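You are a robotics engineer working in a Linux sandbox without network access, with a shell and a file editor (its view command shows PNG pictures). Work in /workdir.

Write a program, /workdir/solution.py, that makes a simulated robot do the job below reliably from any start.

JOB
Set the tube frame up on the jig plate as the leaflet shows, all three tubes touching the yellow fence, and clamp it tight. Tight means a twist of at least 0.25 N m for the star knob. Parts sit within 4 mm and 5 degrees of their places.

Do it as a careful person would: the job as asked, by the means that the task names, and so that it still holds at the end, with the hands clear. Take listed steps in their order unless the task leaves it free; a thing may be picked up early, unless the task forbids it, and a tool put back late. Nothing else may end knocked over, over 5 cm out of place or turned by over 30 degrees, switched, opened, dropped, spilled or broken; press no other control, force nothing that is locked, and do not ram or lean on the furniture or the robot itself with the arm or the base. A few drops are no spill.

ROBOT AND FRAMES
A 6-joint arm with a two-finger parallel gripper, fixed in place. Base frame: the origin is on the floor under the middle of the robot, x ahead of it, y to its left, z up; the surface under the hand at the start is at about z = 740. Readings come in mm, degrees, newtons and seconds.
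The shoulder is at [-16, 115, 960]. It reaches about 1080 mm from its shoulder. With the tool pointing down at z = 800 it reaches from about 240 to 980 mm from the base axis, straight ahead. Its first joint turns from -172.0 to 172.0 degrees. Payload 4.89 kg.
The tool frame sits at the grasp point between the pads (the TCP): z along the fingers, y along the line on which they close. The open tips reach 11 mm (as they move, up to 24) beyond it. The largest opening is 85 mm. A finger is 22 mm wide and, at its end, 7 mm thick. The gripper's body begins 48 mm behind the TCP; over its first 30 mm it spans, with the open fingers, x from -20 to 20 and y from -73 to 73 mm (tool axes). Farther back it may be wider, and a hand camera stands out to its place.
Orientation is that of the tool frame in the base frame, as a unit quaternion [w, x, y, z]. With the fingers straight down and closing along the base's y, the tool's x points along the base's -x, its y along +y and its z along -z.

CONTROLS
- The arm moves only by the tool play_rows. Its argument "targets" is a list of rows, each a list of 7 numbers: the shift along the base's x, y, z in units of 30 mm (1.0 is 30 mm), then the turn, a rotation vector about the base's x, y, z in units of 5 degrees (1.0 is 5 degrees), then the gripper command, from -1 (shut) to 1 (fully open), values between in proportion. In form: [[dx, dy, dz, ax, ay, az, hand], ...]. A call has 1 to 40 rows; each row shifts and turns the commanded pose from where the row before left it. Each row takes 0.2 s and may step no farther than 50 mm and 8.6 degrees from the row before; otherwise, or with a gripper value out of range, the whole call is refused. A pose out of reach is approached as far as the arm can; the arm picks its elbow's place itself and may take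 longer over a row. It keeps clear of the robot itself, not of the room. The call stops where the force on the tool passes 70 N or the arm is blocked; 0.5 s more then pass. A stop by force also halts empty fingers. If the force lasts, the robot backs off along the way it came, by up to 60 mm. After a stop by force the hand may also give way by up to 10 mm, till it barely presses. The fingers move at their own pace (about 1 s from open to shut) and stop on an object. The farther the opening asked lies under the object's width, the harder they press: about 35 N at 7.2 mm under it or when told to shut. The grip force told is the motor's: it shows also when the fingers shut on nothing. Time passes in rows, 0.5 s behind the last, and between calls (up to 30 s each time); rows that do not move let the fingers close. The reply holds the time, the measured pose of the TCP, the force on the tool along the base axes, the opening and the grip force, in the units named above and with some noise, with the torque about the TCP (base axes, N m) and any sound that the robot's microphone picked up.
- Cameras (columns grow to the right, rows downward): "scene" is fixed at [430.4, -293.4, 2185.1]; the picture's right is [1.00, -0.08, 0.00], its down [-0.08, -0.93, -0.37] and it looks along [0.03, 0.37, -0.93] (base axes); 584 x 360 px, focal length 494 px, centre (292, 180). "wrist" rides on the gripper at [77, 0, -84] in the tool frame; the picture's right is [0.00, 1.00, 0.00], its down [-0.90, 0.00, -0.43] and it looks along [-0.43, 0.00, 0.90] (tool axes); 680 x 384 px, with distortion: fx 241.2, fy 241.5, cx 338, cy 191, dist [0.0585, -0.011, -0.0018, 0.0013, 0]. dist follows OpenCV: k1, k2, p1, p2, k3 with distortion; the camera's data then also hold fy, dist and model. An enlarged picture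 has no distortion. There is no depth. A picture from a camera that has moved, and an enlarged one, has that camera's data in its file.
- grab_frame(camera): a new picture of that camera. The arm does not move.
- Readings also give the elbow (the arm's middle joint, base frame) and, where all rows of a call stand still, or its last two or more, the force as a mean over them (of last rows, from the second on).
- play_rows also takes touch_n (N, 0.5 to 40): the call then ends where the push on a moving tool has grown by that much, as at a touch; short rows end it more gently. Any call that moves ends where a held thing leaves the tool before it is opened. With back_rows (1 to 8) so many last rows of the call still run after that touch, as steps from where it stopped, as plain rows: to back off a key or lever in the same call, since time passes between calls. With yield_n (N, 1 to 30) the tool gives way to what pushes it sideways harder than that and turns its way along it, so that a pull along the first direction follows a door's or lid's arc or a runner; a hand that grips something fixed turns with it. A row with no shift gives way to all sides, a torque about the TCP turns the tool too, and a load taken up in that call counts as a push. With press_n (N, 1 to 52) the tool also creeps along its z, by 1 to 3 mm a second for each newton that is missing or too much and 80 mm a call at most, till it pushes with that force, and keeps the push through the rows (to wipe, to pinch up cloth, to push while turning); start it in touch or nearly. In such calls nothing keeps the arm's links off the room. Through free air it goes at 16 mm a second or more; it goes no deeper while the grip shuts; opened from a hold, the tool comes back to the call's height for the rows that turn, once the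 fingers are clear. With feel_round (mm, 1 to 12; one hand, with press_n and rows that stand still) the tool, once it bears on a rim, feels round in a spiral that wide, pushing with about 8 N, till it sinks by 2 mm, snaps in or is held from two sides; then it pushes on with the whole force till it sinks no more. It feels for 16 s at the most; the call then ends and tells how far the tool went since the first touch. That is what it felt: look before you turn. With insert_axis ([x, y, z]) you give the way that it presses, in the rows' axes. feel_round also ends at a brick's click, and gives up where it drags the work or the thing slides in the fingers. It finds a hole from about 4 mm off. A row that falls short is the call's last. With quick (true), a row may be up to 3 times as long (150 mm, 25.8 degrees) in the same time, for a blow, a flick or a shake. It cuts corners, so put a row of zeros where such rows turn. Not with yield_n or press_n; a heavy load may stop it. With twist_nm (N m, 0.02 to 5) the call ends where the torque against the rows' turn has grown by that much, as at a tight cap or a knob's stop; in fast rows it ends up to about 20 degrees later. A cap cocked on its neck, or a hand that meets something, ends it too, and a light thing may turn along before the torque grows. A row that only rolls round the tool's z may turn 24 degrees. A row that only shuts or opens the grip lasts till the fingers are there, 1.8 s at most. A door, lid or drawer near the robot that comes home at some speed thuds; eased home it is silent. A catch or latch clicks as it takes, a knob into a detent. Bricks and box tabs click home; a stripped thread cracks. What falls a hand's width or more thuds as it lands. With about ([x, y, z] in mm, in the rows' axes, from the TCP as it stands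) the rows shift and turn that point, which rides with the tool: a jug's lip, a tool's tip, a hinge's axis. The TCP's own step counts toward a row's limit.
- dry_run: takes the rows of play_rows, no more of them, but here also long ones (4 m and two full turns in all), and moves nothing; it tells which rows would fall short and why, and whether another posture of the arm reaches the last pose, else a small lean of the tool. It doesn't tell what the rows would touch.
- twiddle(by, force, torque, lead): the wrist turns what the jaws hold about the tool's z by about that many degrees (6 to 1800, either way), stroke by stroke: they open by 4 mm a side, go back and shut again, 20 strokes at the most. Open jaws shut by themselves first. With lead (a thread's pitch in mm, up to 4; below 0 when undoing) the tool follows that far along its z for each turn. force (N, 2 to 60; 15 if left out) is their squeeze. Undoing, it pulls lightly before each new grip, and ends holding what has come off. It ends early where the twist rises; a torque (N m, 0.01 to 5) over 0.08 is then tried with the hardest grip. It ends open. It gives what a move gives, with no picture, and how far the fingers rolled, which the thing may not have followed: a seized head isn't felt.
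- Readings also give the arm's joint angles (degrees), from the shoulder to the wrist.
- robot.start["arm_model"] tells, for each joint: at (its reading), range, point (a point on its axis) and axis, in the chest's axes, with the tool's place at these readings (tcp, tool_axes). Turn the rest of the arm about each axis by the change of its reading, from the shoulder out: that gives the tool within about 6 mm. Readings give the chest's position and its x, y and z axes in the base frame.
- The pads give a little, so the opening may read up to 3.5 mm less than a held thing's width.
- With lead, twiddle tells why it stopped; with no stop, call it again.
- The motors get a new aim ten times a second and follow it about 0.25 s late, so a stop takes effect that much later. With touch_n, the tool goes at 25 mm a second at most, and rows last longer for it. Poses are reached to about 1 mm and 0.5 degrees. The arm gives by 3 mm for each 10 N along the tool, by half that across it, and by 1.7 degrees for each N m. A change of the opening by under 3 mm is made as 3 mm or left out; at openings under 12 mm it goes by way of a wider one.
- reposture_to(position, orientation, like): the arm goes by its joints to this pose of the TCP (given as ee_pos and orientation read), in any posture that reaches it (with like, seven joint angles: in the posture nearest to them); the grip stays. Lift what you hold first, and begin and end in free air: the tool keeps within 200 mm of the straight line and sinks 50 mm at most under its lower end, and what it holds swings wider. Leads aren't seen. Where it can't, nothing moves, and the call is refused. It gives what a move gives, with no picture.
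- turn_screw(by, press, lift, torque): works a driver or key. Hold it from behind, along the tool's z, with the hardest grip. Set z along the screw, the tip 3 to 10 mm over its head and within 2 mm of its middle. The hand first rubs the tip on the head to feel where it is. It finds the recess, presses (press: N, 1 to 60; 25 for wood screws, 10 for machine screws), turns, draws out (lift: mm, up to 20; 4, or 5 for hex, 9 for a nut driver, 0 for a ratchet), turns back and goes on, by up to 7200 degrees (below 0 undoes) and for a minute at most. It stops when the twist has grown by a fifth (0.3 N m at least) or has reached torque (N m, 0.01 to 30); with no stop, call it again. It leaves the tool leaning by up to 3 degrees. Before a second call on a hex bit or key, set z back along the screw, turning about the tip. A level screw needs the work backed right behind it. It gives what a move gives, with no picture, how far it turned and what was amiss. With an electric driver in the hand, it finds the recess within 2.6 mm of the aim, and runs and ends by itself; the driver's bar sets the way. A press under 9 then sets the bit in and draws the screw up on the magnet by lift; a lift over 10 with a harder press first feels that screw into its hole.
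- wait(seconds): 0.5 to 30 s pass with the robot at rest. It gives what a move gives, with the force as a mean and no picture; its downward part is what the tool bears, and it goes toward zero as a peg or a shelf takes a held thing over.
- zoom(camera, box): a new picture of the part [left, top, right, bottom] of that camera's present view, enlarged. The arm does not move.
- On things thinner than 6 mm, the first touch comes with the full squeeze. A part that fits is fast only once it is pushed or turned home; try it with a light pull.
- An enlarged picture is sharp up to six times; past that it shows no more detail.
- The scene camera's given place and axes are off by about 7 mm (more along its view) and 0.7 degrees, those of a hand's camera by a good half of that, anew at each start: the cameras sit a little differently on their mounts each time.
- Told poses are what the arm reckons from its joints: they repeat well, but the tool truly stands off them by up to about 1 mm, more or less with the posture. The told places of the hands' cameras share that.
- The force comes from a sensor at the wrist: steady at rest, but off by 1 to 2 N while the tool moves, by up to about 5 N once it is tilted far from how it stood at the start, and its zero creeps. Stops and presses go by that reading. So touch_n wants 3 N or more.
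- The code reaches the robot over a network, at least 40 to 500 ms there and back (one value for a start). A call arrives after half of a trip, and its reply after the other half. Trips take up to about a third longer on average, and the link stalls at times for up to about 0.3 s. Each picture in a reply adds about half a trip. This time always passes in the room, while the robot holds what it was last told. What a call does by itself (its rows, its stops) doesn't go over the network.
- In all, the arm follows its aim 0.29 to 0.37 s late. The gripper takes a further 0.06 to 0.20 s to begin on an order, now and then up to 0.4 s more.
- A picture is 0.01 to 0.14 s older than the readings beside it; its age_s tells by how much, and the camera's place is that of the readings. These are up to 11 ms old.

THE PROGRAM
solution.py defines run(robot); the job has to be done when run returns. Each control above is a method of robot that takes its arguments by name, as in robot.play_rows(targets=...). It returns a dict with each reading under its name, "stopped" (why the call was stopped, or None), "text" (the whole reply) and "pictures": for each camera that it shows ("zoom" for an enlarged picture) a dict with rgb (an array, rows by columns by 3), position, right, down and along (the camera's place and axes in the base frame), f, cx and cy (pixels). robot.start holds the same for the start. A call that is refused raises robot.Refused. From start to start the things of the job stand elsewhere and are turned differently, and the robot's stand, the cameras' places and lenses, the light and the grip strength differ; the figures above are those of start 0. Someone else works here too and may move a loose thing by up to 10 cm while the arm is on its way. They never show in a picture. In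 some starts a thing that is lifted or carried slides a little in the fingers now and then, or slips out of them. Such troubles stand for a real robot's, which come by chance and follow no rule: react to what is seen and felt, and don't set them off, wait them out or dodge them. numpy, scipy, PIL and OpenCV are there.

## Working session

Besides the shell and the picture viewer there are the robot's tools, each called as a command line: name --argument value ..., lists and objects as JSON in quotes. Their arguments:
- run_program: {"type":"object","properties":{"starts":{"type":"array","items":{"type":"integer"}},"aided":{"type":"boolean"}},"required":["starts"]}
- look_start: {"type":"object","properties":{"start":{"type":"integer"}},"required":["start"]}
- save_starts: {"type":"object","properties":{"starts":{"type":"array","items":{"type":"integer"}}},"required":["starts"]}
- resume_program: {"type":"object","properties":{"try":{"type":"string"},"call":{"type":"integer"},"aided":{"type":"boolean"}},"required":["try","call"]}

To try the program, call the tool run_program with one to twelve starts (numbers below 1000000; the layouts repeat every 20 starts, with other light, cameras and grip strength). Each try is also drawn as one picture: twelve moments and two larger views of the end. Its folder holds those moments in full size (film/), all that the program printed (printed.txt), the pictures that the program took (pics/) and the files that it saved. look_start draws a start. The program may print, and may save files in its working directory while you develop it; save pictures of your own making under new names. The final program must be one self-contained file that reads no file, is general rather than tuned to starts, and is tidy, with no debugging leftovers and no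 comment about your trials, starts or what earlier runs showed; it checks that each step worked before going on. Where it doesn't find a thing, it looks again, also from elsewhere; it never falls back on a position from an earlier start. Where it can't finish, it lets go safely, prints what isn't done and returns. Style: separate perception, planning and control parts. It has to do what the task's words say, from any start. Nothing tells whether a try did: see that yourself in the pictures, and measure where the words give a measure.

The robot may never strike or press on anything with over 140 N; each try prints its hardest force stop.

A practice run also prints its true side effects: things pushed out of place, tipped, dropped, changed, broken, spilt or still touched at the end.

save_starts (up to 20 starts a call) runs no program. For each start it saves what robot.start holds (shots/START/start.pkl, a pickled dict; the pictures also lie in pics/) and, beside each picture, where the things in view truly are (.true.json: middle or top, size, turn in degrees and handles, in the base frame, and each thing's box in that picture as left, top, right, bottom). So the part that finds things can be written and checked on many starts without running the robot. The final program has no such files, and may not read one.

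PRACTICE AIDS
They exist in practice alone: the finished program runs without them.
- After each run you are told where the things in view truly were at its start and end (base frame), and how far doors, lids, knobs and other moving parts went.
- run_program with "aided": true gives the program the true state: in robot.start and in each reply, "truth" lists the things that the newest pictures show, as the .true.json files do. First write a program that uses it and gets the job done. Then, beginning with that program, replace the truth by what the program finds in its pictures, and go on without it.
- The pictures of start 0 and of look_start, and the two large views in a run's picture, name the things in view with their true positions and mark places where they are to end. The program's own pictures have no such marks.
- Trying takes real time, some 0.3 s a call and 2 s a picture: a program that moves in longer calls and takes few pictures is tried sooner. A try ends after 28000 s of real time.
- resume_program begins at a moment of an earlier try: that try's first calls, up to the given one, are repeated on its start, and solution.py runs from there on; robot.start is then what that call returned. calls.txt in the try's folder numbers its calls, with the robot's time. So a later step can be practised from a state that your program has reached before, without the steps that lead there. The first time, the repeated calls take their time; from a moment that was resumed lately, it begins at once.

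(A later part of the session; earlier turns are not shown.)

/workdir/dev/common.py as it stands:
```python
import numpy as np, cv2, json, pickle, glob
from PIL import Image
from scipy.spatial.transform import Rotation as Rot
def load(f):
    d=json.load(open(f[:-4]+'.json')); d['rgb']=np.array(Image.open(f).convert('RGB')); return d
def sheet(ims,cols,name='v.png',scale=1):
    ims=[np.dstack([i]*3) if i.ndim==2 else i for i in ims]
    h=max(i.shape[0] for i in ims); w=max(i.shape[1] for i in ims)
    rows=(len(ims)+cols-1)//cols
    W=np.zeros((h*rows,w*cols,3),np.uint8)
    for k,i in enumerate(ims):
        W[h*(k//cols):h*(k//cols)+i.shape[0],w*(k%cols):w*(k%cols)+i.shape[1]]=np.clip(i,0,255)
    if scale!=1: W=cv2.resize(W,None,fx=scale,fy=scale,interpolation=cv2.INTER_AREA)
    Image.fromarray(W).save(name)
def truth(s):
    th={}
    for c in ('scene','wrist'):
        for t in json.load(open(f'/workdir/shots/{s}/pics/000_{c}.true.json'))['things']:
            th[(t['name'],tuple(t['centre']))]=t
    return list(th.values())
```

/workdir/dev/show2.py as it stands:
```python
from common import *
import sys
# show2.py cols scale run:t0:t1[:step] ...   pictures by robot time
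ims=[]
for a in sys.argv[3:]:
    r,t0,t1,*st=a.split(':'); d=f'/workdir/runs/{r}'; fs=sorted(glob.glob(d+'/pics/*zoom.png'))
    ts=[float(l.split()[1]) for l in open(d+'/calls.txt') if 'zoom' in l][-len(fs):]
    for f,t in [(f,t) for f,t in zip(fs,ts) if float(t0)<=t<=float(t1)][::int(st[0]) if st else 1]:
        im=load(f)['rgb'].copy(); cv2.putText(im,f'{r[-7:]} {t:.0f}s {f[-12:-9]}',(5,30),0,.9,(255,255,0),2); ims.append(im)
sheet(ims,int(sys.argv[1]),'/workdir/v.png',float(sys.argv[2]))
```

```bash
cd /workdir/runs && ls 020_start4 | head -80 | tr '\n' ' '; cut -c1-220 020_start4/log.txt
```

```text
calls.txt film film.png log.txt pics printed.txt review_056.pkl review_131.pkl review_196.pkl review_224.pkl review_276.pkl review_327.pkl review_367.pkl review_391.pkl review_437.pkl review_461.pkl review_478.pkl review_502.pkl review_516.pkl review_540.pkl review_558.pkl review_582.pkl review_600.pkl review_624.pkl review_642.pkl solution.py start.pkl state_017.pkl state_029.pkl state_052.pkl state_056.pkl state_076.pkl state_096.pkl state_119.pkl state_127.pkl state_131.pkl state_137.pkl state_165.pkl state_192.pkl state_196.pkl state_202.pkl state_220.pkl state_224.pkl state_252.pkl state_268.pkl state_272.pkl state_276.pkl state_303.pkl state_323.pkl state_327.pkl state_343.pkl state_347.pkl state_363.pkl state_367.pkl state_387.pkl state_391.pkl state_411.pkl state_427.pkl state_433.pkl state_437.pkl state_457.pkl state_461.pkl state_474.pkl state_478.pkl state_498.pkl state_502.pkl state_512.pkl state_516.pkl state_536.pkl state_540.pkl state_554.pkl state_558.pkl state_578.pkl state_582.pkl state_596.pkl state_600.pkl state_620.pkl state_624.pkl state_638.pkl tumbled_137.pkl [29] jig [618.6 308.3 764.5] -45.03
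[29] == call 17 mounted 0 loose 0 accounted reviewed square
[49] survey [('st', 0.97), ('st', 0.97), ('st', 0.96), ('lo', 0.96), ('st', 0.96), ('lo', 0.95), ('sh', 0.95), ('cl', 0.9), ('st', 0.82)] missing []
[49] == call 29 mounted 0 loose 9 reviewed square
[74] inspect stop pin [7.5, 169.2, 2.0] yaw 14.8 tilt 0.0 s0.97
[78] confirm [ 0.   0.3 -0. ] -6.1 0.98
[83] confirm [ 0.  -0.1 -0. ] 1.0 0.94
[85] sight [0.  0.  0.1] [0. 0. 0.] 0.65
[87] took width 24.5 N 34.8 held [-1.1 -0.  14.3] lean 0 open 41.0
[92] sight [-0.   0.  -0.7] [-0. -0.  0.] 0.65
[94] hover [-1.2 -1.9  0.2] [-0.1 -0.  -0.3]
[96] sight [ 0.   0.  -0.7] [-0. -0.  0.] 0.69
[96] lower 11.6
[114] feel_round None
[116] lower -0.2
[119] left stop pin [-74.1, 99.4, 11.8] yaw 30.3 tilt 0.6 s1.00
[119] confirm [ 0.3 -0.2  0. ] -0.5 0.99
[119] == call 52 mounted 1 loose 8 reviewed square
[126] review 56 0:[0.3,-0.2,0.2]0.0/0.96
[126] == call 56 mounted 1 loose 8 square
[137] inspect stop pin [319.1, 143.9, 2.0] yaw 37.3 tilt 0.0 s0.95
[145] confirm [0.2 0.3 0. ] -2.1 0.99
[150] confirm [-0.1 -0.2  0. ] -2.2 0.96
[152] sight [0.  0.  0.3] [0. 0. 0.] 0.7
[154] took width 24.8 N 35.3 held [-0.1  0.  13.7] lean 0 open 41.0
[161] sight [ 0.   0.  -0.5] [0. 0. 0.] 0.7
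[163] hover [-0.1 -1.2 -0.9] [-0.1 -0.   0.1]
[166] lower 0.2
[169] left stop pin [25.6, 99.4, 12.2] yaw 45.1 tilt 0.1 s1.00
[169] confirm [ 0.1 -0.3 -0. ] -6.3 0.99
[169] == call 76 mounted 2 loose 7 square
[180] inspect stop pin [426.1, 23.3, 2.0] yaw 37.7 tilt 0.0 s0.97
[187] confirm [ 0.1 -0.1  0. ] -2.7 0.99
[192] confirm [ 0.2 -0.1  0. ] -3.0 0.98
[194] sight [ 0.  -0.1  0.1] [-0.  0.  0.] 0.76
[196] took width 24.8 N 34.7 held [-0.3  0.  13.3] lean 0 open 41.0
[206] sight [ 0.   0.1 -0.4] [-0. -0.  0.] 0.65
[208] hover [-0.4 -0.8 -1.1] [ 0.2  0.1 -0. ]
[211] lower -0.4
[214] left stop pin [-74.8, -100.7, 11.6] yaw 60.1 tilt 0.1 s1.00
[214] confirm [-0.4 -0.2  0. ] 0.8 1.0
[214] == call 96 mounted 3 loose 6 square
[223] inspect stop pin [-77.7, -150.1, 2.0] yaw 30.7 tilt 0.0 s0.94
[228] confirm [-0.1  0.2  0. ] 3.1 0.99
[233] confirm [ 0.1  0.  -0. ] 5.1 0.94
[235] sight [ 0.   0.1 -0.1] [0. 0. 0.] 0.65
[237] took width 24.8 N 34.4 held [ 1.2 -0.  14.3] lean 0 open 41.0
[242] sight [0.  0.  0.2] [0. 0. 0.] 0.74
[244] hover [ 0.7  1.6 -0.2] [-0.   0.  -0.3]
[245] sight [ 0.   0.  -0.4] [0. 0. 0.] 0.75
[245] lower 13.5
[251] feel_round stopped in row 2: it sank and bears again, or is held from two sides; the commanded pose i
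[252] lower -0.0
[255] left stop pin [25.4, -100.1, 12.0] yaw 15.3 tilt 0.1 s1.00
[255] confirm [0.1 0.1 0. ] -2.6 1.0
[255] == call 119 mounted 4 loose 5 square
[264] inspect long tube [-359.6, 84.6, -9.0] yaw 92.1 tilt 0.0 s0.93
[270] confirm [ 0.2 -0.9 -0. ] 0.3 0.27
[270] TROUBLE the long tube is not where it should be width 46.4 [-358.9, 85.3, 41.3] yaw -87.8 tilt 179.8
[274] == call 127 mounted 4 loose 5 accounted reviewed square
[274] == call 127 mounted 4 loose 5 reviewed square
[281] review 131 0:[0.3,0.2,-0.7]0.0/0.97 1:[0.6,0.1,-0.7]0.0/0.96 2:[-0.3,-0.4,-0.5]0.0/0.93 3:[0.0,0.1,-0.8]0.0/0.96
[281] == call 131 mounted 4 loose 5 square
[298] tumbled 137 [] missing []
[298] inspect NONE for long tube [-359.6, 84.6, -9.0] yaw 92.1 tilt 0.0 s0.93
[298] == call 137 mounted 4 loose 5 accounted square
[298] == call 137 mounted 4 loose 5 square
[310] inspect long tube [-398.4, 153.0, -9.0] yaw 92.1 tilt 0.0 s0.98
[316] confirm [ 0.   0.3 -0. ] 0.0 0.99
[320] confirm [ 0.1 -0.1 -0. ] -0.0 0.97
[323] sight [-0.   0.2  0.6] [0.  0.1 0.1] 0.93
[325] took width 29.9 N 34.7 held [ 1.2  0.  10. ] lean 0 open 46.0
[333] sight [ 0.  -0.   0.3] [-0.  -0.2 -0.1] 0.97
[335] hover [ 0.3  2.2 -0.7] [ 0.1 -0.1  0.3]
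[338] lower -0.1
[341] left long tube [-35.3, 71.5, 14.9] yaw 0.3 tilt 0.2 s1.00
[341] confirm [-0.8  3.5 -0. ] 0.2 0.98
[351] push True [74.5 72.3 28.4]
[364] push True [-42.7  46.5  27.1]
[366] == call 165 mounted 5 loose 4 square
[373] inspect long tube [-294.2, 76.6, -9.0] yaw 96.5 tilt 0.0 s0.90
[379] confirm [ 0.1 -0.1 -0. ] 0.0 0.98
[384] confirm [-0.1  0.  -0. ] 0.0 0.97
[386] sight [-0.   0.2  0.4] [ 0.  -0.2  0.2] 0.7
[388] took width 29.9 N 35.1 held [ 0.2  0.  10.6] lean 0 open 46.0
[395] sight [-0.   0.  -0.1] [ 0.  -0.1 -0.1] 0.97
[397] hover [-0.8  1.8 -0.3] [ 0.1 -0.1  0.1]
[400] sight [ 0.  -0.1  0.4] [-0.   3.  -0.2] 0.96
[400] lower 5.3
[404] left long tube [-36.0, -69.4, 20.3] yaw 0.2 tilt 3.6 s1.00
[404] confirm [-1.6  1.9  0. ] 0.4 0.59
[414] push False [ 69.  -72.7  27.7]
[416] TROUBLE a tube that was pushed home stops -5 mm short of its place width 0.0 [73.4, -72.3, 67.6] yaw -180.0 tilt 179.5
[419] == call 192 mounted 6 loose 3 accounted reviewed square
[419] == call 192 mounted 6 loose 3 reviewed square
[427] review 196 0:[0.2,1.0,-0.9]0.0/0.83 1:[0.6,1.0,-0.9]0.0/0.83 2:[-0.4,-0.9,-0.9]0.0/0.86 3:[-0.2,-0.2,-0.6]0.0/0.81 4:[0.3,0.3,-0.6]0.2/0.96
[427] == call 196 mounted 5 loose 3 accounted square
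[445] tumbled 202 ['long tube [-43.4, -68.9, 20.7] yaw -0.1 tilt 3.6 s0.96'] missing []
[445] == call 202 mounted 5 loose 4 square
[481] tumbled 208 ['long tube [-43.5, -69.2, 20.4] yaw -0.1 tilt 3.5 s0.97'] missing []
[481] inspect long tube [-43.5, -69.2, 20.4] yaw -0.1 tilt 3.5 s0.97
[505] confirm [-0.  -0.2  0. ] -0.0 0.97
[510] confirm [ 0.5 -0.3  0. ] -0.0 0.99
[512] sight [-0.   0.1 -0.2] [0.  0.4 0.2] 0.95
[514] took width 29.9 N 34.5 held [-0.8  0.   9.1] lean 0 open 46.0
[526] left long tube [-280.7, -38.9, -9.7] yaw 90.0 tilt 0.7 s1.00
[526] == call 220 mounted 5 loose 4 reviewed square
[533] review 224 0:[0.4,1.2,-0.9]0.0/0.82 1:[0.8,1.3,-0.9]0.0/0.85 2:[-0.2,-0.4,-0.3]0.0/0.93 3:[0.0,0.1,-0.7]0.0/0.94 4:[0.4,0.4,-0.6]0.2/0.97
[533] == call 224 mounted 5 loose 4 square
[541] inspect long tube [-281.1, -38.9, -9.0] yaw 89.9 tilt 0.0 s0.91
[548] confirm [0.2 0.1 0. ] 0.0 0.98
[552] confirm [-0. -0. -0.] 0.0 0.94
[554] sight [0.  0.1 1.1] [ 0.  -0.3 -0.1] 0.96
[557] took width 29.9 N 35.1 held [-0.4 -0.  10.5] lean 0 open 46.0
[563] sight [-0.  -0.   0.1] [-0.   0.3  0. ] 0.97
[565] hover [-0.1 -0.7 -0.7] [-0.1  0.1  0.4]
[568] lower 0.1
[572] left long tube [-33.1, -70.9, 15.1] yaw 0.4 tilt 0.2 s1.00
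[572] confirm [-0.5 -0.  -0. ] 0.4 0.97
[581] push True [ 74.6 -73.1  27.1]
[595] push True [-41.3 -47.4  28.1]
[597] == call 252 mounted 6 loose 3 square
[605] inspect short tube [-470.8, 36.5, -9.0] yaw 139.2 tilt 0.0 s0.94
[610] confirm [ 0.1 -0.1 -0. ] 0.0 0.96
[615] confirm [-0.1  0.2 -0. ] -0.0 0.86
[618] sight [-0.2  0.2  0.5] [ 0.  -0.3  0. ] 0.84
[620] took width 29.9 N 34.9 held [-0.4  0.  22.7] lean 0 open 46.0
[628] INJECTED drop short tube [-165.0, 3.9, 64.4] yaw 96.5 tilt 0.1
[628] TROUBLE injected drop width 0.0 [-164.9, 3.5, 87.1] yaw -83.5 tilt 179.9
[630] == call 268 mounted 6 loose 2 accounted reviewed square
[637] == call 272 mounted 6 loose 3 reviewed square
[646] review 276 0:[0.4,0.3,0.3]0.0/0.88 1:[0.5,0.6,0.2]0.0/0.86 2:[0.0,-0.4,1.1]0.0/0.88 3:[-0.0,-0.6,0.0]0.0/0.84 4:[0.4,0.2,-0.1]0.2/0.97 5:[0.7,-0.8,-0.4]0.1/0.98
[646] == call 276 mounted 6 loose 3 square
[654] inspect short tube [-242.5, 11.3, -9.0] yaw 106.7 tilt 0.0 s0.92
[660] confirm [ 0.3  0.  -0. ] 0.1 0.98
[665] confirm [-0.3 -0.2 -0. ] -0.0 0.96
[668] sight [-0.6  0.1  0.8] [ 0.  -0.5 -0. ] 0.96
[670] took width 29.9 N 34.4 held [ 0.1  0.  21.2] lean 0 open 46.0
[675] sight [0.3 0.  0.2] [ 0.   0.1 -0. ] 0.9
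[677] hover [-0.6  0.4 -1.8] [0.1 0.  0.2]
[679] weigh [-0.66 -0.11 -0.4 ] [ 0.03 -0.11  0.  ] [-119.2   -0.1   47.2]
[680] weigh [-0.72 -0.18 -0.51] [ 0.01 -0.08 -0.01] [-119.2   -0.1   45.9]
[682] weigh [-0.56 -0.08 -0.66] [ 0.04 -0.06 -0.02] [-119.3   -0.1   44.5]
[684] weigh [-0.54 -0.15 -0.75] [ 0.03 -0.09 -0.02] [-119.5   -0.1   43.2]
[686] weigh [-0.55 -0.17 -0.77] [ 0.01 -0.07 -0.01] [-119.2   -0.1   42.6]
[688] weigh [-0.66 -0.14 -0.84] [ 0.02 -0.09 -0.02] [-119.5   -0.1   41.4]
[690] weigh [-0.67 -0.15 -0.97] [ 0.05 -0.11  0.01] [-119.5    0.    40. ]
[693] lower 0.1
[696] left short tube [-119.4, -0.5, 15.1] yaw 90.2 tilt 0.1 s1.00
[696] confirm [-1.6  0.1 -0. ] 0.2 0.98
[696] == call 303 mounted 7 loose 2 square
[706] push True [-41.8  46.4  28. ]
[717] push True [-41.8 -47.6  27.1]
[731] push True [74.5 72.1 27.5]
[742] push True [ 74.5 -72.1  26.7]
[754] push True [-95.6   0.1  28.1]
[756] == call 323 mounted 7 loose 2 reviewed
[764] review 327 0:[0.3,0.7,-0.3]0.0/0.83 1:[0.5,0.9,-0.3]0.0/0.86 2:[-0.0,-0.4,0.6]0.0/0.90 3:[-0.1,-0.6,-0.3]0.0/0.86 4:[0.2,0.1,-0.5]0.0/0.96 5:[0.1,-0.7,-0.7]0.1/0.97 6:[0.0,-0.8,-0.4]0.0/0.97
[764] == call 327 mounted 7 loose 2
[773] inspect clamp bar [262.6, 24.7, -17.0] yaw 99.6 tilt 0.0 s0.96
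[780] confirm [-0.2 -0.2 -0. ] -0.0 1.0
[785] confirm [0.  0.1 0. ] 0.0 0.98
[787] sight [ 0.   0.1 -0.1] [ 0.  -0.2  0. ] 0.97
[790] took width 24.8 N 34.6 held [-0.   0.  18.1] lean 0 open 41.0
[797] INJECTED drop clamp bar [31.5, 2.9, 81.9] yaw 91.3 tilt 0.4
[797] TROUBLE injected drop width 0.0 [31.5, 3.0, 100.0] yaw -88.7 tilt 179.6
[799] == call 343 mounted 7 loose 1 accounted reviewed square
[805] == call 347 mounted 7 loose 2 reviewed square
[817] inspect clamp bar [106.8, 10.0, 7.0] yaw 93.5 tilt 0.0 s0.98
[824] confirm [ 0.  -0.3 -0. ] -0.0 0.99
[829] confirm [-0.   0.1  0. ] -0.0 1.0
[831] sight [ 0.   0.2 -0.2] [ 0.  -0.2  0.1] 0.97
[833] took width 24.8 N 34.9 held [ 0.7 -0.  21.3] lean 0 open 41.0
[844] left clamp bar [320.4, 20.9, -16.8] yaw 45.4 tilt 0.1 s1.00
[844] == call 363 mounted 7 loose 2 reviewed square
[852] review 367 0:[0.1,0.8,0.1]0.0/0.86 1:[0.3,0.8,0.0]0.0/0.88 2:[-0.1,-0.3,0.5]0.0/0.89 3:[-0.3,-0.4,0.1]0.0/0.85 4:[0.1,0.1,-0.1]0.1/0.98 5:[-0.0,-0.6,-0.5]0.1/0.98 6:[-0.0,-0.7,-0.4]0.0/0.98
[852] == call 367 mounted 7 loose 2 square
[864] push True [-42.8  46.6  28. ]
[876] push True [-41.9 -47.4  27.2]
[890] push True [74.8 72.2 27.5]
[901] push True [ 74.7 -72.   26.8]
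[913] push True [-95.6  -0.   27.7]
[915] == call 387 mounted 7 loose 2 reviewed
[923] review 391 0:[0.2,0.7,0.1]0.0/0.88 1:[0.4,0.9,-0.1]0.0/0.86 2:[0.0,-0.1,1.3]0.0/0.89 3:[-0.2,-0.3,0.2]0.0/0.86 4:[0.1,0.4,-0.0]0.2/0.97 5:[-0.0,-0.6,-0.3]0.1/0.98 6:[-0.2,-0.1,-1.2]0.0/0.98
[923] == call 391 mounted 7 loose 2
[930] inspect clamp bar [319.6, 21.2, -17.0] yaw 45.3 tilt 0.0 s0.97
[935] confirm [ 0.1 -0.2 -0. ] -0.0 0.99
[939] confirm [-0.1 -0.2  0. ] 0.0 0.99
[942] sight [-0.2  0.1  0. ] [ 0.  -0.4  0.1] 0.99
[944] took width 24.8 N 34.8 held [ 0.6  0.  19.2] lean 0 open 41.0
[951] sight [-0.5  0.1  0.1] [ 0.  -0.1  0. ] 0.99
[953] hover [-0.3 -0.1 -1.4] [-0.2  0.4  0.1]
[956] lower -0.2
[960] left clamp bar [-0.1, -0.7, 36.8] yaw 90.1 tilt 0.5 s1.00
[960] confirm [-0.5  0.2  0. ] -0.1 1.0
[960] == call 411 mounted 8 loose 1
[971] inspect star knob [207.9, 204.5, -0.5] yaw 65.6 tilt 0.0 s0.96
[978] confirm [ 0.2  0.2 -0. ] -0.4 0.98
[983] confirm [-0.4  0.  -0. ] 0.1 0.98
[985] sight [-0.   0.1  0.3] [-0.  0.  0.] 0.54
[987] took width 37.2 N 33.5 held [ 0.9 -0.  18.2] lean 0 open 53.0
[995] INJECTED drop star knob [32.9, 32.5, 97.1] yaw 60.8 tilt 0.3
[995] TROUBLE injected drop width 0.0 [33.3, 33.4, 115.3] yaw -119.2 tilt 179.7
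[997] == call 427 mounted 8 loose 0 accounted reviewed square
[1012] tumbled 433 ['star knob [132.0, 89.1, -3.4] yaw -110.4 tilt 90.8 s0.72'] missing []
[1012] == call 433 mounted 8 loose 1 reviewed square
[1050] review 437 0:[0.2,1.0,-0.6]0.0/0.84 1:[0.7,1.3,-0.8]0.0/0.82 2:[-0.0,-0.5,-0.5]0.0/0.86 3:[0.2,-0.5,-0.9]0.0/0.83 4:[0.3,0.1,-0.3]0.0/0.94 5:[0.2,-0.7,-0.8]0.1/0.95 6:[-0.4,0.9,-3.2]0.0/0.89 7:[-0.0,0.7,-1.7]0.0/0
[1050] == call 437 mounted 8 loose 1 square
[1062] push True [-41.4  46.8  28.4]
[1074] push True [-41.6 -47.5  27.5]
[1087] push True [74.6 72.5 26.8]
[1099] push True [ 74.5 -72.8  27. ]
[1110] push True [-95.4   0.1  28.3]
[1112] == call 457 mounted 8 loose 1 reviewed
[1121] review 461 0:[0.3,0.9,-0.4]0.0/0.85 1:[0.6,1.0,-0.3]0.0/0.84 2:[0.1,-0.5,0.1]0.0/0.89 3:[0.1,-0.6,-0.1]0.0/0.86 4:[0.3,0.3,-0.4]0.1/0.94 5:[0.3,-0.8,-0.7]0.1/0.97 6:[0.1,-0.6,-0.7]0.0/0.98 7:[-0.1,0.3,-0.8]0.0/0.9
[1121] == call 461 mounted 8 loose 1
[1137] tumbled 467 ['star knob [131.9, 89.5, -3.3] yaw -116.9 tilt 87.0 s0.69'] missing []
[1137] inspect star knob [131.9, 89.5, -3.3] yaw -116.9 tilt 87.0 s0.69
[1154] confirm [-0.3  0.3  0. ] -3.6 0.53
[1159] confirm [-0.9  1.9 -0. ] 3.1 0.23
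[1159] TROUBLE the star knob is not where it should be width 58.0 [145.3, 84.3, 13.0] yaw -24.6 tilt 139.4
[1162] == call 474 mounted 8 loose 1 accounted reviewed square
[1162] == call 474 mounted 8 loose 1 reviewed square
[1172] review 478 0:[0.3,0.8,-0.6]0.0/0.87 1:[0.6,0.7,-0.2]0.0/0.86 2:[0.1,-0.7,-0.4]0.0/0.91 3:[0.2,-0.6,-0.6]0.0/0.87 4:[0.3,0.2,-0.5]0.1/0.95 5:[0.2,-0.8,-0.8]0.1/0.97 6:[-0.2,0.4,-2.3]0.0/0.94 7:[-0.1,0.3,-1.3]0.1/0.
[1172] == call 478 mounted 8 loose 1 square
[1184] push True [-40.8  46.6  26.7]
[1195] push True [-42.2 -47.6  27.5]
[1208] push True [74.5 72.  27.3]
[1220] push True [ 74.6 -71.7  27.3]
[1232] push True [-95.4  -0.1  27.9]
[1234] == call 498 mounted 8 loose 1 reviewed
[1242] review 502 0:[0.3,0.8,-0.4]0.0/0.87 1:[0.5,0.7,0.2]0.0/0.87 2:[0.1,-0.5,0.1]0.0/0.90 3:[0.0,-0.5,0.1]0.0/0.86 4:[0.2,0.0,-0.2]0.0/0.94 5:[0.1,-0.7,-0.5]0.0/0.98 6:[-0.1,0.2,-1.7]0.0/0.98 7:[-0.1,0.2,-0.9]0.0/0.93
[1242] == call 502 mounted 8 loose 1
[1260] tumbled 508 ['star knob [139.1, 86.4, -7.9] yaw -113.8 tilt 40.2 s0.55'] missing []
[1260] inspect star knob [139.1, 86.4, -7.9] yaw -113.8 tilt 40.2 s0.55
[1285] confirm [0.5 0.1 0. ] 3.1 0.35
[1285] TROUBLE the star knob is not where it should be width 53.2 [136.4, 64.9, 49.4] yaw -177.4 tilt 156.7
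[1288] == call 512 mounted 8 loose 1 accounted reviewed square
[1288] == call 512 mounted 8 loose 1 reviewed square
[1297] review 516 0:[0.3,0.8,-0.2]0.0/0.90 1:[0.6,1.0,-0.3]0.0/0.84 2:[0.1,-0.4,0.5]0.0/0.86 3:[0.0,-0.5,-0.1]0.0/0.85 4:[0.2,0.1,-0.3]0.0/0.94 5:[0.1,-0.7,-0.4]0.0/0.97 6:[-0.1,0.0,-1.5]0.0/0.98 7:[-0.0,0.4,-1.2]0.0/0.9
[1297] == call 516 mounted 8 loose 1 square
[1309] push True [-42.9  46.4  26.7]
[1321] push True [-41.6 -47.6  27. ]
[1334] push True [74.5 72.4 27.1]
[1346] push True [ 74.8 -72.4  27.9]
[1358] push True [-95.3   0.3  27.2]
[1360] == call 536 mounted 8 loose 1 reviewed
[1368] review 540 0:[0.4,1.3,-1.2]0.0/0.85 1:[1.1,1.5,-1.3]0.0/0.86 2:[0.1,-0.7,-1.0]0.0/0.87 3:[0.4,-0.7,-1.0]0.0/0.84 4:[0.4,0.2,-0.7]0.0/0.93 5:[0.3,-0.8,-0.9]0.0/0.96 6:[0.0,-0.3,-1.5]0.0/0.98 7:[0.1,0.2,-1.4]0.0/0.9
[1368] == call 540 mounted 8 loose 1
[1384] tumbled 546 ['star knob [137.9, 88.3, -9.6] yaw -99.7 tilt 10.5 s0.63'] missing []
[1384] inspect star knob [137.9, 88.3, -9.6] yaw -99.7 tilt 10.5 s0.63
[1404] confirm [ 0.7  0.1 -0. ] -4.0 0.53
[1409] confirm [ 4.3 -2.7 -0. ] 3.5 0.44
[1411] TROUBLE the fingers shut to 44 mm on the star knob width 44.0 [137.3, 88.4, 7.9] yaw -164.5 tilt 169.5
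[1415] == call 554 mounted 8 loose 1 accounted reviewed square
[1415] == call 554 mounted 8 loose 1 reviewed square
[1422] review 558 0:[0.2,0.8,-0.5]0.0/0.86 1:[0.7,1.2,-0.9]0.0/0.88 2:[0.1,-0.6,0.3]0.0/0.88 3:[-0.0,-0.6,-0.3]0.0/0.86 4:[0.2,0.0,-0.5]0.0/0.94 5:[0.1,-0.8,-0.6]0.0/0.98 6:[-0.1,-0.4,-1.1]0.0/0.98 7:[-0.1,0.1,-1.0]0.0/0
[1422] == call 558 mounted 8 loose 1 square
[1434] push True [-40.3  46.8  27.1]
[1446] push True [-41.7 -47.5  27.5]
[1459] push True [74.4 72.3 27. ]
[1471] push True [ 74.6 -72.5  26.8]
[1482] push True [-95.4   0.2  28.4]
[1484] == call 578 mounted 8 loose 1 reviewed
[1493] review 582 0:[0.3,0.9,-0.6]0.0/0.91 1:[0.6,1.2,-0.6]0.0/0.86 2:[0.0,-0.5,-0.2]0.0/0.90 3:[0.1,-0.6,-0.6]0.0/0.85 4:[0.2,0.1,-0.5]0.0/0.94 5:[0.1,-0.7,-0.7]0.1/0.97 6:[-0.2,0.1,-1.9]0.0/0.98 7:[-0.0,0.0,-1.2]0.0/0.
[1493] == call 582 mounted 8 loose 1
[1511] tumbled 588 ['star knob [138.6, 87.5, -8.6] yaw -164.1 tilt 19.6 s0.59'] missing []
[1511] inspect star knob [138.6, 87.5, -8.6] yaw -164.1 tilt 19.6 s0.59
[1529] confirm [ 0.8 -0.9 -0. ] -4.4 0.58
[1534] confirm [ 0.4 -0.1 -0. ] 4.1 0.7
[1536] TROUBLE the fingers shut to 43 mm on the star knob width 42.8 [138.4, 89.8, 10.1] yaw -170.0 tilt 171.2
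[1540] == call 596 mounted 8 loose 1 accounted reviewed square
[1540] == call 596 mounted 8 loose 1 reviewed square
[1547] review 600 0:[0.2,0.6,-0.0]0.0/0.87 1:[0.5,1.0,-0.3]0.0/0.89 2:[-0.0,-0.6,-0.4]0.0/0.92 3:[0.1,-0.7,-0.5]0.0/0.85 4:[0.1,-0.0,-0.1]0.0/0.95 5:[0.1,-0.8,-0.7]0.0/0.97 6:[-0.3,0.1,-1.9]0.0/0.98 7:[-0.2,-0.2,-0.7]0.0
[1547] == call 600 mounted 8 loose 1 square
[1559] push True [-39.6  46.6  26. ]
[1571] push True [-41.8 -47.6  27.3]
[1584] push True [74.5 72.  27.1]
[1596] push True [ 74.8 -72.4  27.5]
[1607] push True [-95.6   0.4  27.7]
[1609] == call 620 mounted 8 loose 1 reviewed
[1618] review 624 0:[0.3,1.3,-0.9]0.0/0.87 1:[0.9,1.5,-0.9]0.0/0.82 2:[0.1,-0.4,-0.2]0.0/0.91 3:[0.2,-0.5,-0.6]0.0/0.83 4:[0.2,0.3,-0.4]0.0/0.94 5:[0.2,-0.6,-0.8]0.0/0.97 6:[-0.2,0.2,-1.9]0.0/0.98 7:[0.1,-0.0,-1.2]0.0/0.
[1618] == call 624 mounted 8 loose 1
[1634] tumbled 630 ['star knob [136.2, 85.9, -1.5] yaw 174.8 tilt 39.3 s0.56'] missing []
[1634] inspect star knob [136.2, 85.9, -1.5] yaw 174.8 tilt 39.3 s0.56
[1655] confirm [-0.1  1.4  0. ] -4.6 0.45
[1660] confirm [-0.2  1.   0. ] -2.6 0.6
[1662] TROUBLE the fingers shut to 30 mm on the star knob width 29.9 [126.2, 87.0, 24.6] yaw -8.7 tilt 152.4
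[1666] == call 638 mounted 8 loose 1 accounted reviewed square
[1666] == call 638 mounted 8 loose 1 reviewed square
[1676] review 642 0:[0.0,1.3,-1.1]0.0/0.85 1:[0.7,1.5,-1.1]0.0/0.84 2:[-0.1,-0.5,-0.6]0.0/0.88 3:[0.1,-0.5,-0.8]0.0/0.85 4:[0.1,0.3,-0.5]0.1/0.94 5:[0.1,-0.5,-0.9]0.0/0.96 6:[-0.4,0.6,-2.4]0.0/0.98 7:[-0.1,0.1,-1.6]0.0/0
```

```bash
cd /workdir/runs && for s in 1 5 8 9 12; do echo "--- $s"; grep -E "INJECTED|TROUBLE|knob|screw|tumbled|feel_round|shove" 020_start$s/log.txt | cut -c1-170 | tail -32; done
```

```text
--- 1
[79] tumbled 35 ['stop pin [196.3, -125.7, 8.7] yaw 42.3 tilt 7.5 s0.93'] missing ['clamp bar']
[126] feel_round stopped in row 2: it sank and bears again, or is held from two sides; the commanded pose i
[217] tumbled 112 ['stop pin [196.4, -125.5, 8.4] yaw 42.6 tilt 7.7 s0.94'] missing []
[239] TROUBLE a move was cut short (stopped in row 10: the held thing left the tool; the commanded pose is now the measured  width 0.0 [317.7, -71.5, 68.4] yaw -134.4 til
[334] TROUBLE the long tube is not where it should be width 46.4 [-310.1, 30.2, 41.6] yaw -82.3 tilt 179.9
[357] tumbled 184 [] missing []
[381] TROUBLE a move was cut short (stopped in row 5: the held thing left the tool; the commanded pose is now the measured o width 0.0 [-194.1, 17.3, 55.5] yaw -108.2 til
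[473] TROUBLE a move was cut short (stopped in row 7: the held thing left the tool; the commanded pose is now the measured o width 0.0 [-163.3, -22.0, 73.8] yaw -121.9 ti
[576] TROUBLE a move was cut short (stopped in row 9: the held thing left the tool; the commanded pose is now the measured o width 0.0 [-327.9, -48.3, 67.5] yaw -93.7 til
[708] shove [25. 26.  0.]
[776] INJECTED drop clamp bar [137.5, -3.3, 62.8] yaw -109.5 tilt 0.9
[776] TROUBLE injected drop width 0.0 [138.0, -2.1, 82.8] yaw -109.5 tilt 179.1
[791] tumbled 404 ['clamp bar [212.3, -5.8, 4.4] yaw 59.8 tilt 2.3 s0.79'] missing []
[883] tumbled 438 ['clamp bar [212.2, -5.6, 4.0] yaw 59.9 tilt 0.6 s0.94'] missing []
[919] inspect star knob [271.5, -129.2, -0.5] yaw 37.4 tilt 0.0 s0.97
[947] feel_round stopped in row 2: it sank and bears again, or is held from two sides; the commanded pose i
[979] screw False 360.0 None [-0.4, 0.7, 92.8] yaw -104.8 tilt 179.5
[982] left star knob [0.0, 2.0, 75.0] yaw 75.2 tilt 0.5 s1.00
[1064] screw False 1050.0 None [0.3, -0.7, 81.0] yaw 107.3 tilt 179.8
[1138] screw True 777.0 the twist at the wrist rose to the torque asked for [0.3, -0.3, 82.2] yaw -85.2 tilt 179.8
--- 5
[111] feel_round stopped in row 2: it sank and bears again, or is held from two sides; the commanded pose i
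[285] feel_round stopped in row 2: it sank and bears again, or is held from two sides; the commanded pose i
[460] INJECTED drop short tube [-174.7, 29.5, 61.8] yaw 73.0 tilt 0.6
[460] TROUBLE injected drop width 0.0 [-174.8, 28.7, 83.9] yaw -107.0 tilt 179.4
[642] INJECTED drop clamp bar [131.8, 34.8, 56.0] yaw 87.1 tilt 0.1
[642] TROUBLE injected drop width 0.0 [131.8, 34.8, 74.4] yaw -92.9 tilt 179.9
[659] tumbled 289 ['clamp bar [201.3, 52.1, 3.8] yaw 84.6 tilt 0.4 s0.63'] missing []
[760] tumbled 323 ['clamp bar [201.1, 52.2, 3.7] yaw 84.6 tilt 0.4 s0.65'] missing []
[785] INJECTED drop clamp bar [70.4, 18.8, 74.9] yaw 87.7 tilt 0.2
[785] TROUBLE injected drop width 0.0 [70.5, 20.0, 97.4] yaw -92.3 tilt 179.8
[803] tumbled 341 ['clamp bar [135.8, 36.1, -15.6] yaw 86.0 tilt 15.6 s0.68'] missing []
[897] shove [42. 37.  0.]
[967] TROUBLE the clamp bar is not where it should be width 41.2 [319.2, -9.8, 42.4] yaw -134.7 tilt 179.8
[1117] inspect star knob [338.3, -105.7, -0.5] yaw 31.2 tilt 0.0 s0.98
[1175] screw False 360.0 None [0.2, -0.9, 93.9] yaw -104.3 tilt 179.9
[1179] left star knob [0.2, -0.6, 75.4] yaw 75.7 tilt 0.1 s1.00
[1263] screw False 1060.0 None [0.2, -0.4, 81.9] yaw 96.9 tilt 179.1
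[1340] screw True 766.0 the twist at the wrist rose to the torque asked for [0.3, -0.4, 81.9] yaw -83.6 tilt 179.2
--- 8
[261] feel_round stopped in row 2: it sank and bears again, or is held from two sides; the commanded pose i
[344] INJECTED drop long tube [-181.3, 87.6, 62.2] yaw 60.0 tilt 0.3
[344] TROUBLE injected drop width 0.0 [-181.1, 88.0, 73.2] yaw -120.0 tilt 179.7
[432] TROUBLE the short tube is not where it should be width 46.4 [-426.4, 131.0, 53.1] yaw 6.2 tilt 179.6
[474] TROUBLE a move was cut short (stopped in row 8: the held thing left the tool; the commanded pose is now the measured o width 0.0 [-247.4, 43.1, 71.1] yaw -37.2 tilt
[521] INJECTED drop short tube [-162.5, 11.5, 61.0] yaw 107.2 tilt 0.3
[521] TROUBLE injected drop width 0.0 [-162.1, 10.5, 82.7] yaw -72.8 tilt 179.7
[566] INJECTED drop short tube [-160.9, 9.1, 58.5] yaw 107.7 tilt 0.3
[566] TROUBLE injected drop width 0.0 [-160.8, 8.3, 80.0] yaw -72.3 tilt 179.7
[723] TROUBLE a move was cut short (stopped in row 4: the held thing left the tool; the commanded pose is now the measured o width 0.0 [361.6, 94.3, 43.2] yaw -169.5 tilt
[845] feel_round stopped in row 2: it sank and bears again, or is held from two sides; the commanded pose i
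[856] inspect star knob [350.9, -71.1, -0.5] yaw 77.2 tilt 0.0 s0.97
[909] screw False 360.0 None [0.1, -0.1, 92.9] yaw -105.1 tilt 179.7
[912] left star knob [-0.1, -0.6, 75.2] yaw 134.9 tilt 0.3 s1.00
[995] screw False 1060.0 None [0.3, -1.0, 81.8] yaw 95.4 tilt 179.6
[1070] screw True 770.0 the twist at the wrist rose to the torque asked for [0.2, -0.6, 83.0] yaw -91.3 tilt 179.7
--- 9
[824] inspect NONE for star knob [-106.7, -95.3, 28.1] yaw -174.2 tilt 97.6 s0.56
[872] tumbled 336 [] missing ['star knob']
[958] tumbled 354 [] missing ['star knob']
[995] tumbled 360 ['star knob [76.2, 189.6, 44.7] yaw 173.4 tilt 68.6 s0.57'] missing []
[1106] tumbled 394 [] missing ['star knob']
[1106] inspect NONE for star knob [76.2, 189.6, 44.7] yaw 173.4 tilt 68.6 s0.57
[1135] tumbled 400 ['star knob [265.9, 326.2, 56.1] yaw -143.8 tilt 33.9 s0.57'] missing []
[1164] tumbled 406 [] missing ['star knob']
[1164] inspect NONE for star knob [265.9, 326.2, 56.1] yaw -143.8 tilt 33.9 s0.57
[1177] tumbled 412 [] missing ['star knob']
[1230] tumbled 430 ['star knob [142.5, 47.9, -8.6] yaw -69.2 tilt 148.0 s0.61'] missing []
[1256] tumbled 436 ['star knob [144.7, 45.9, -3.6] yaw 17.8 tilt 65.3 s0.66'] missing []
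[1256] inspect star knob [144.7, 45.9, -3.6] yaw 17.8 tilt 65.3 s0.66
[1256] TROUBLE there is no room to take the star knob width 85.3 [126.1, 53.6, 102.9] yaw -21.7 tilt 165.3
[1379] tumbled 472 [] missing ['star knob']
[1379] inspect NONE for star knob [144.7, 45.9, -3.6] yaw 17.8 tilt 65.3 s0.66
[1421] tumbled 478 ['star knob [142.4, 47.6, -8.0] yaw -70.3 tilt 145.0 s0.58'] missing []
[1450] tumbled 484 [] missing ['star knob']
[1450] inspect NONE for star knob [142.4, 47.6, -8.0] yaw -70.3 tilt 145.0 s0.58
[1488] tumbled 490 ['star knob [142.8, 47.1, -6.5] yaw 7.1 tilt 140.9 s0.57'] missing []
[1519] tumbled 496 [] missing ['star knob']
[1519] inspect NONE for star knob [142.8, 47.1, -6.5] yaw 7.1 tilt 140.9 s0.57
[1562] tumbled 502 ['star knob [142.1, 47.9, -7.6] yaw -69.9 tilt 149.5 s0.61'] missing []
[1593] tumbled 508 ['star knob [143.7, 46.5, -3.4] yaw 13.7 tilt 49.4 s0.57'] missing []
[1593] inspect star knob [143.7, 46.5, -3.4] yaw 13.7 tilt 49.4 s0.57
[1643] left star knob [290.6, 21.1, 1.2] yaw -89.7 tilt 0.4 s1.00
[1653] inspect star knob [296.1, 25.6, -0.5] yaw 81.0 tilt 0.0 s0.99
[1685] feel_round stopped in row 2: it sank and bears again, or is held from two sides; the commanded pose i
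[1716] screw False 360.0 None [0.5, -0.5, 93.6] yaw -104.2 tilt 179.1
[1719] left star knob [0.1, -0.8, 77.7] yaw 75.7 tilt 0.9 s1.00
[1803] screw False 1050.0 None [0.5, -0.4, 80.6] yaw 106.1 tilt 179.7
[1877] screw True 796.0 the twist at the wrist rose to the torque asked for [0.5, -0.4, 82.9] yaw -111.1 tilt 179.6
--- 12
[272] feel_round stopped in row 2: it sank and bears again, or is held from two sides; the commanded pose i
[584] feel_round stopped in row 2: it sank and bears again, or is held from two sides; the commanded pose i
[604] inspect star knob [391.3, 36.2, -0.5] yaw 71.9 tilt 0.0 s0.89
[641] feel_round stopped in row 2: it sank and bears again, or is held from two sides; the commanded pose i
[672] screw False 360.0 None [-0.0, -0.5, 93.9] yaw -119.8 tilt 179.4
[675] left star knob [-0.3, -0.6, 75.6] yaw 120.2 tilt 0.6 s1.00
[758] screw False 1050.0 None [-0.2, 0.1, 81.6] yaw 90.0 tilt 179.2
[833] screw True 766.0 the twist at the wrist rose to the torque asked for [-0.0, -0.2, 83.7] yaw -100.2 tilt 179.7
```

```bash
cd /workdir/dev && python3 show2.py 3 0.6 020_start4:1120:1160 020_start4:1400:1410 && ls -la ../v.png
```

```text
-rw-r--r-- 1 agent agent 1042869 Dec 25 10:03 ../v.png
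```

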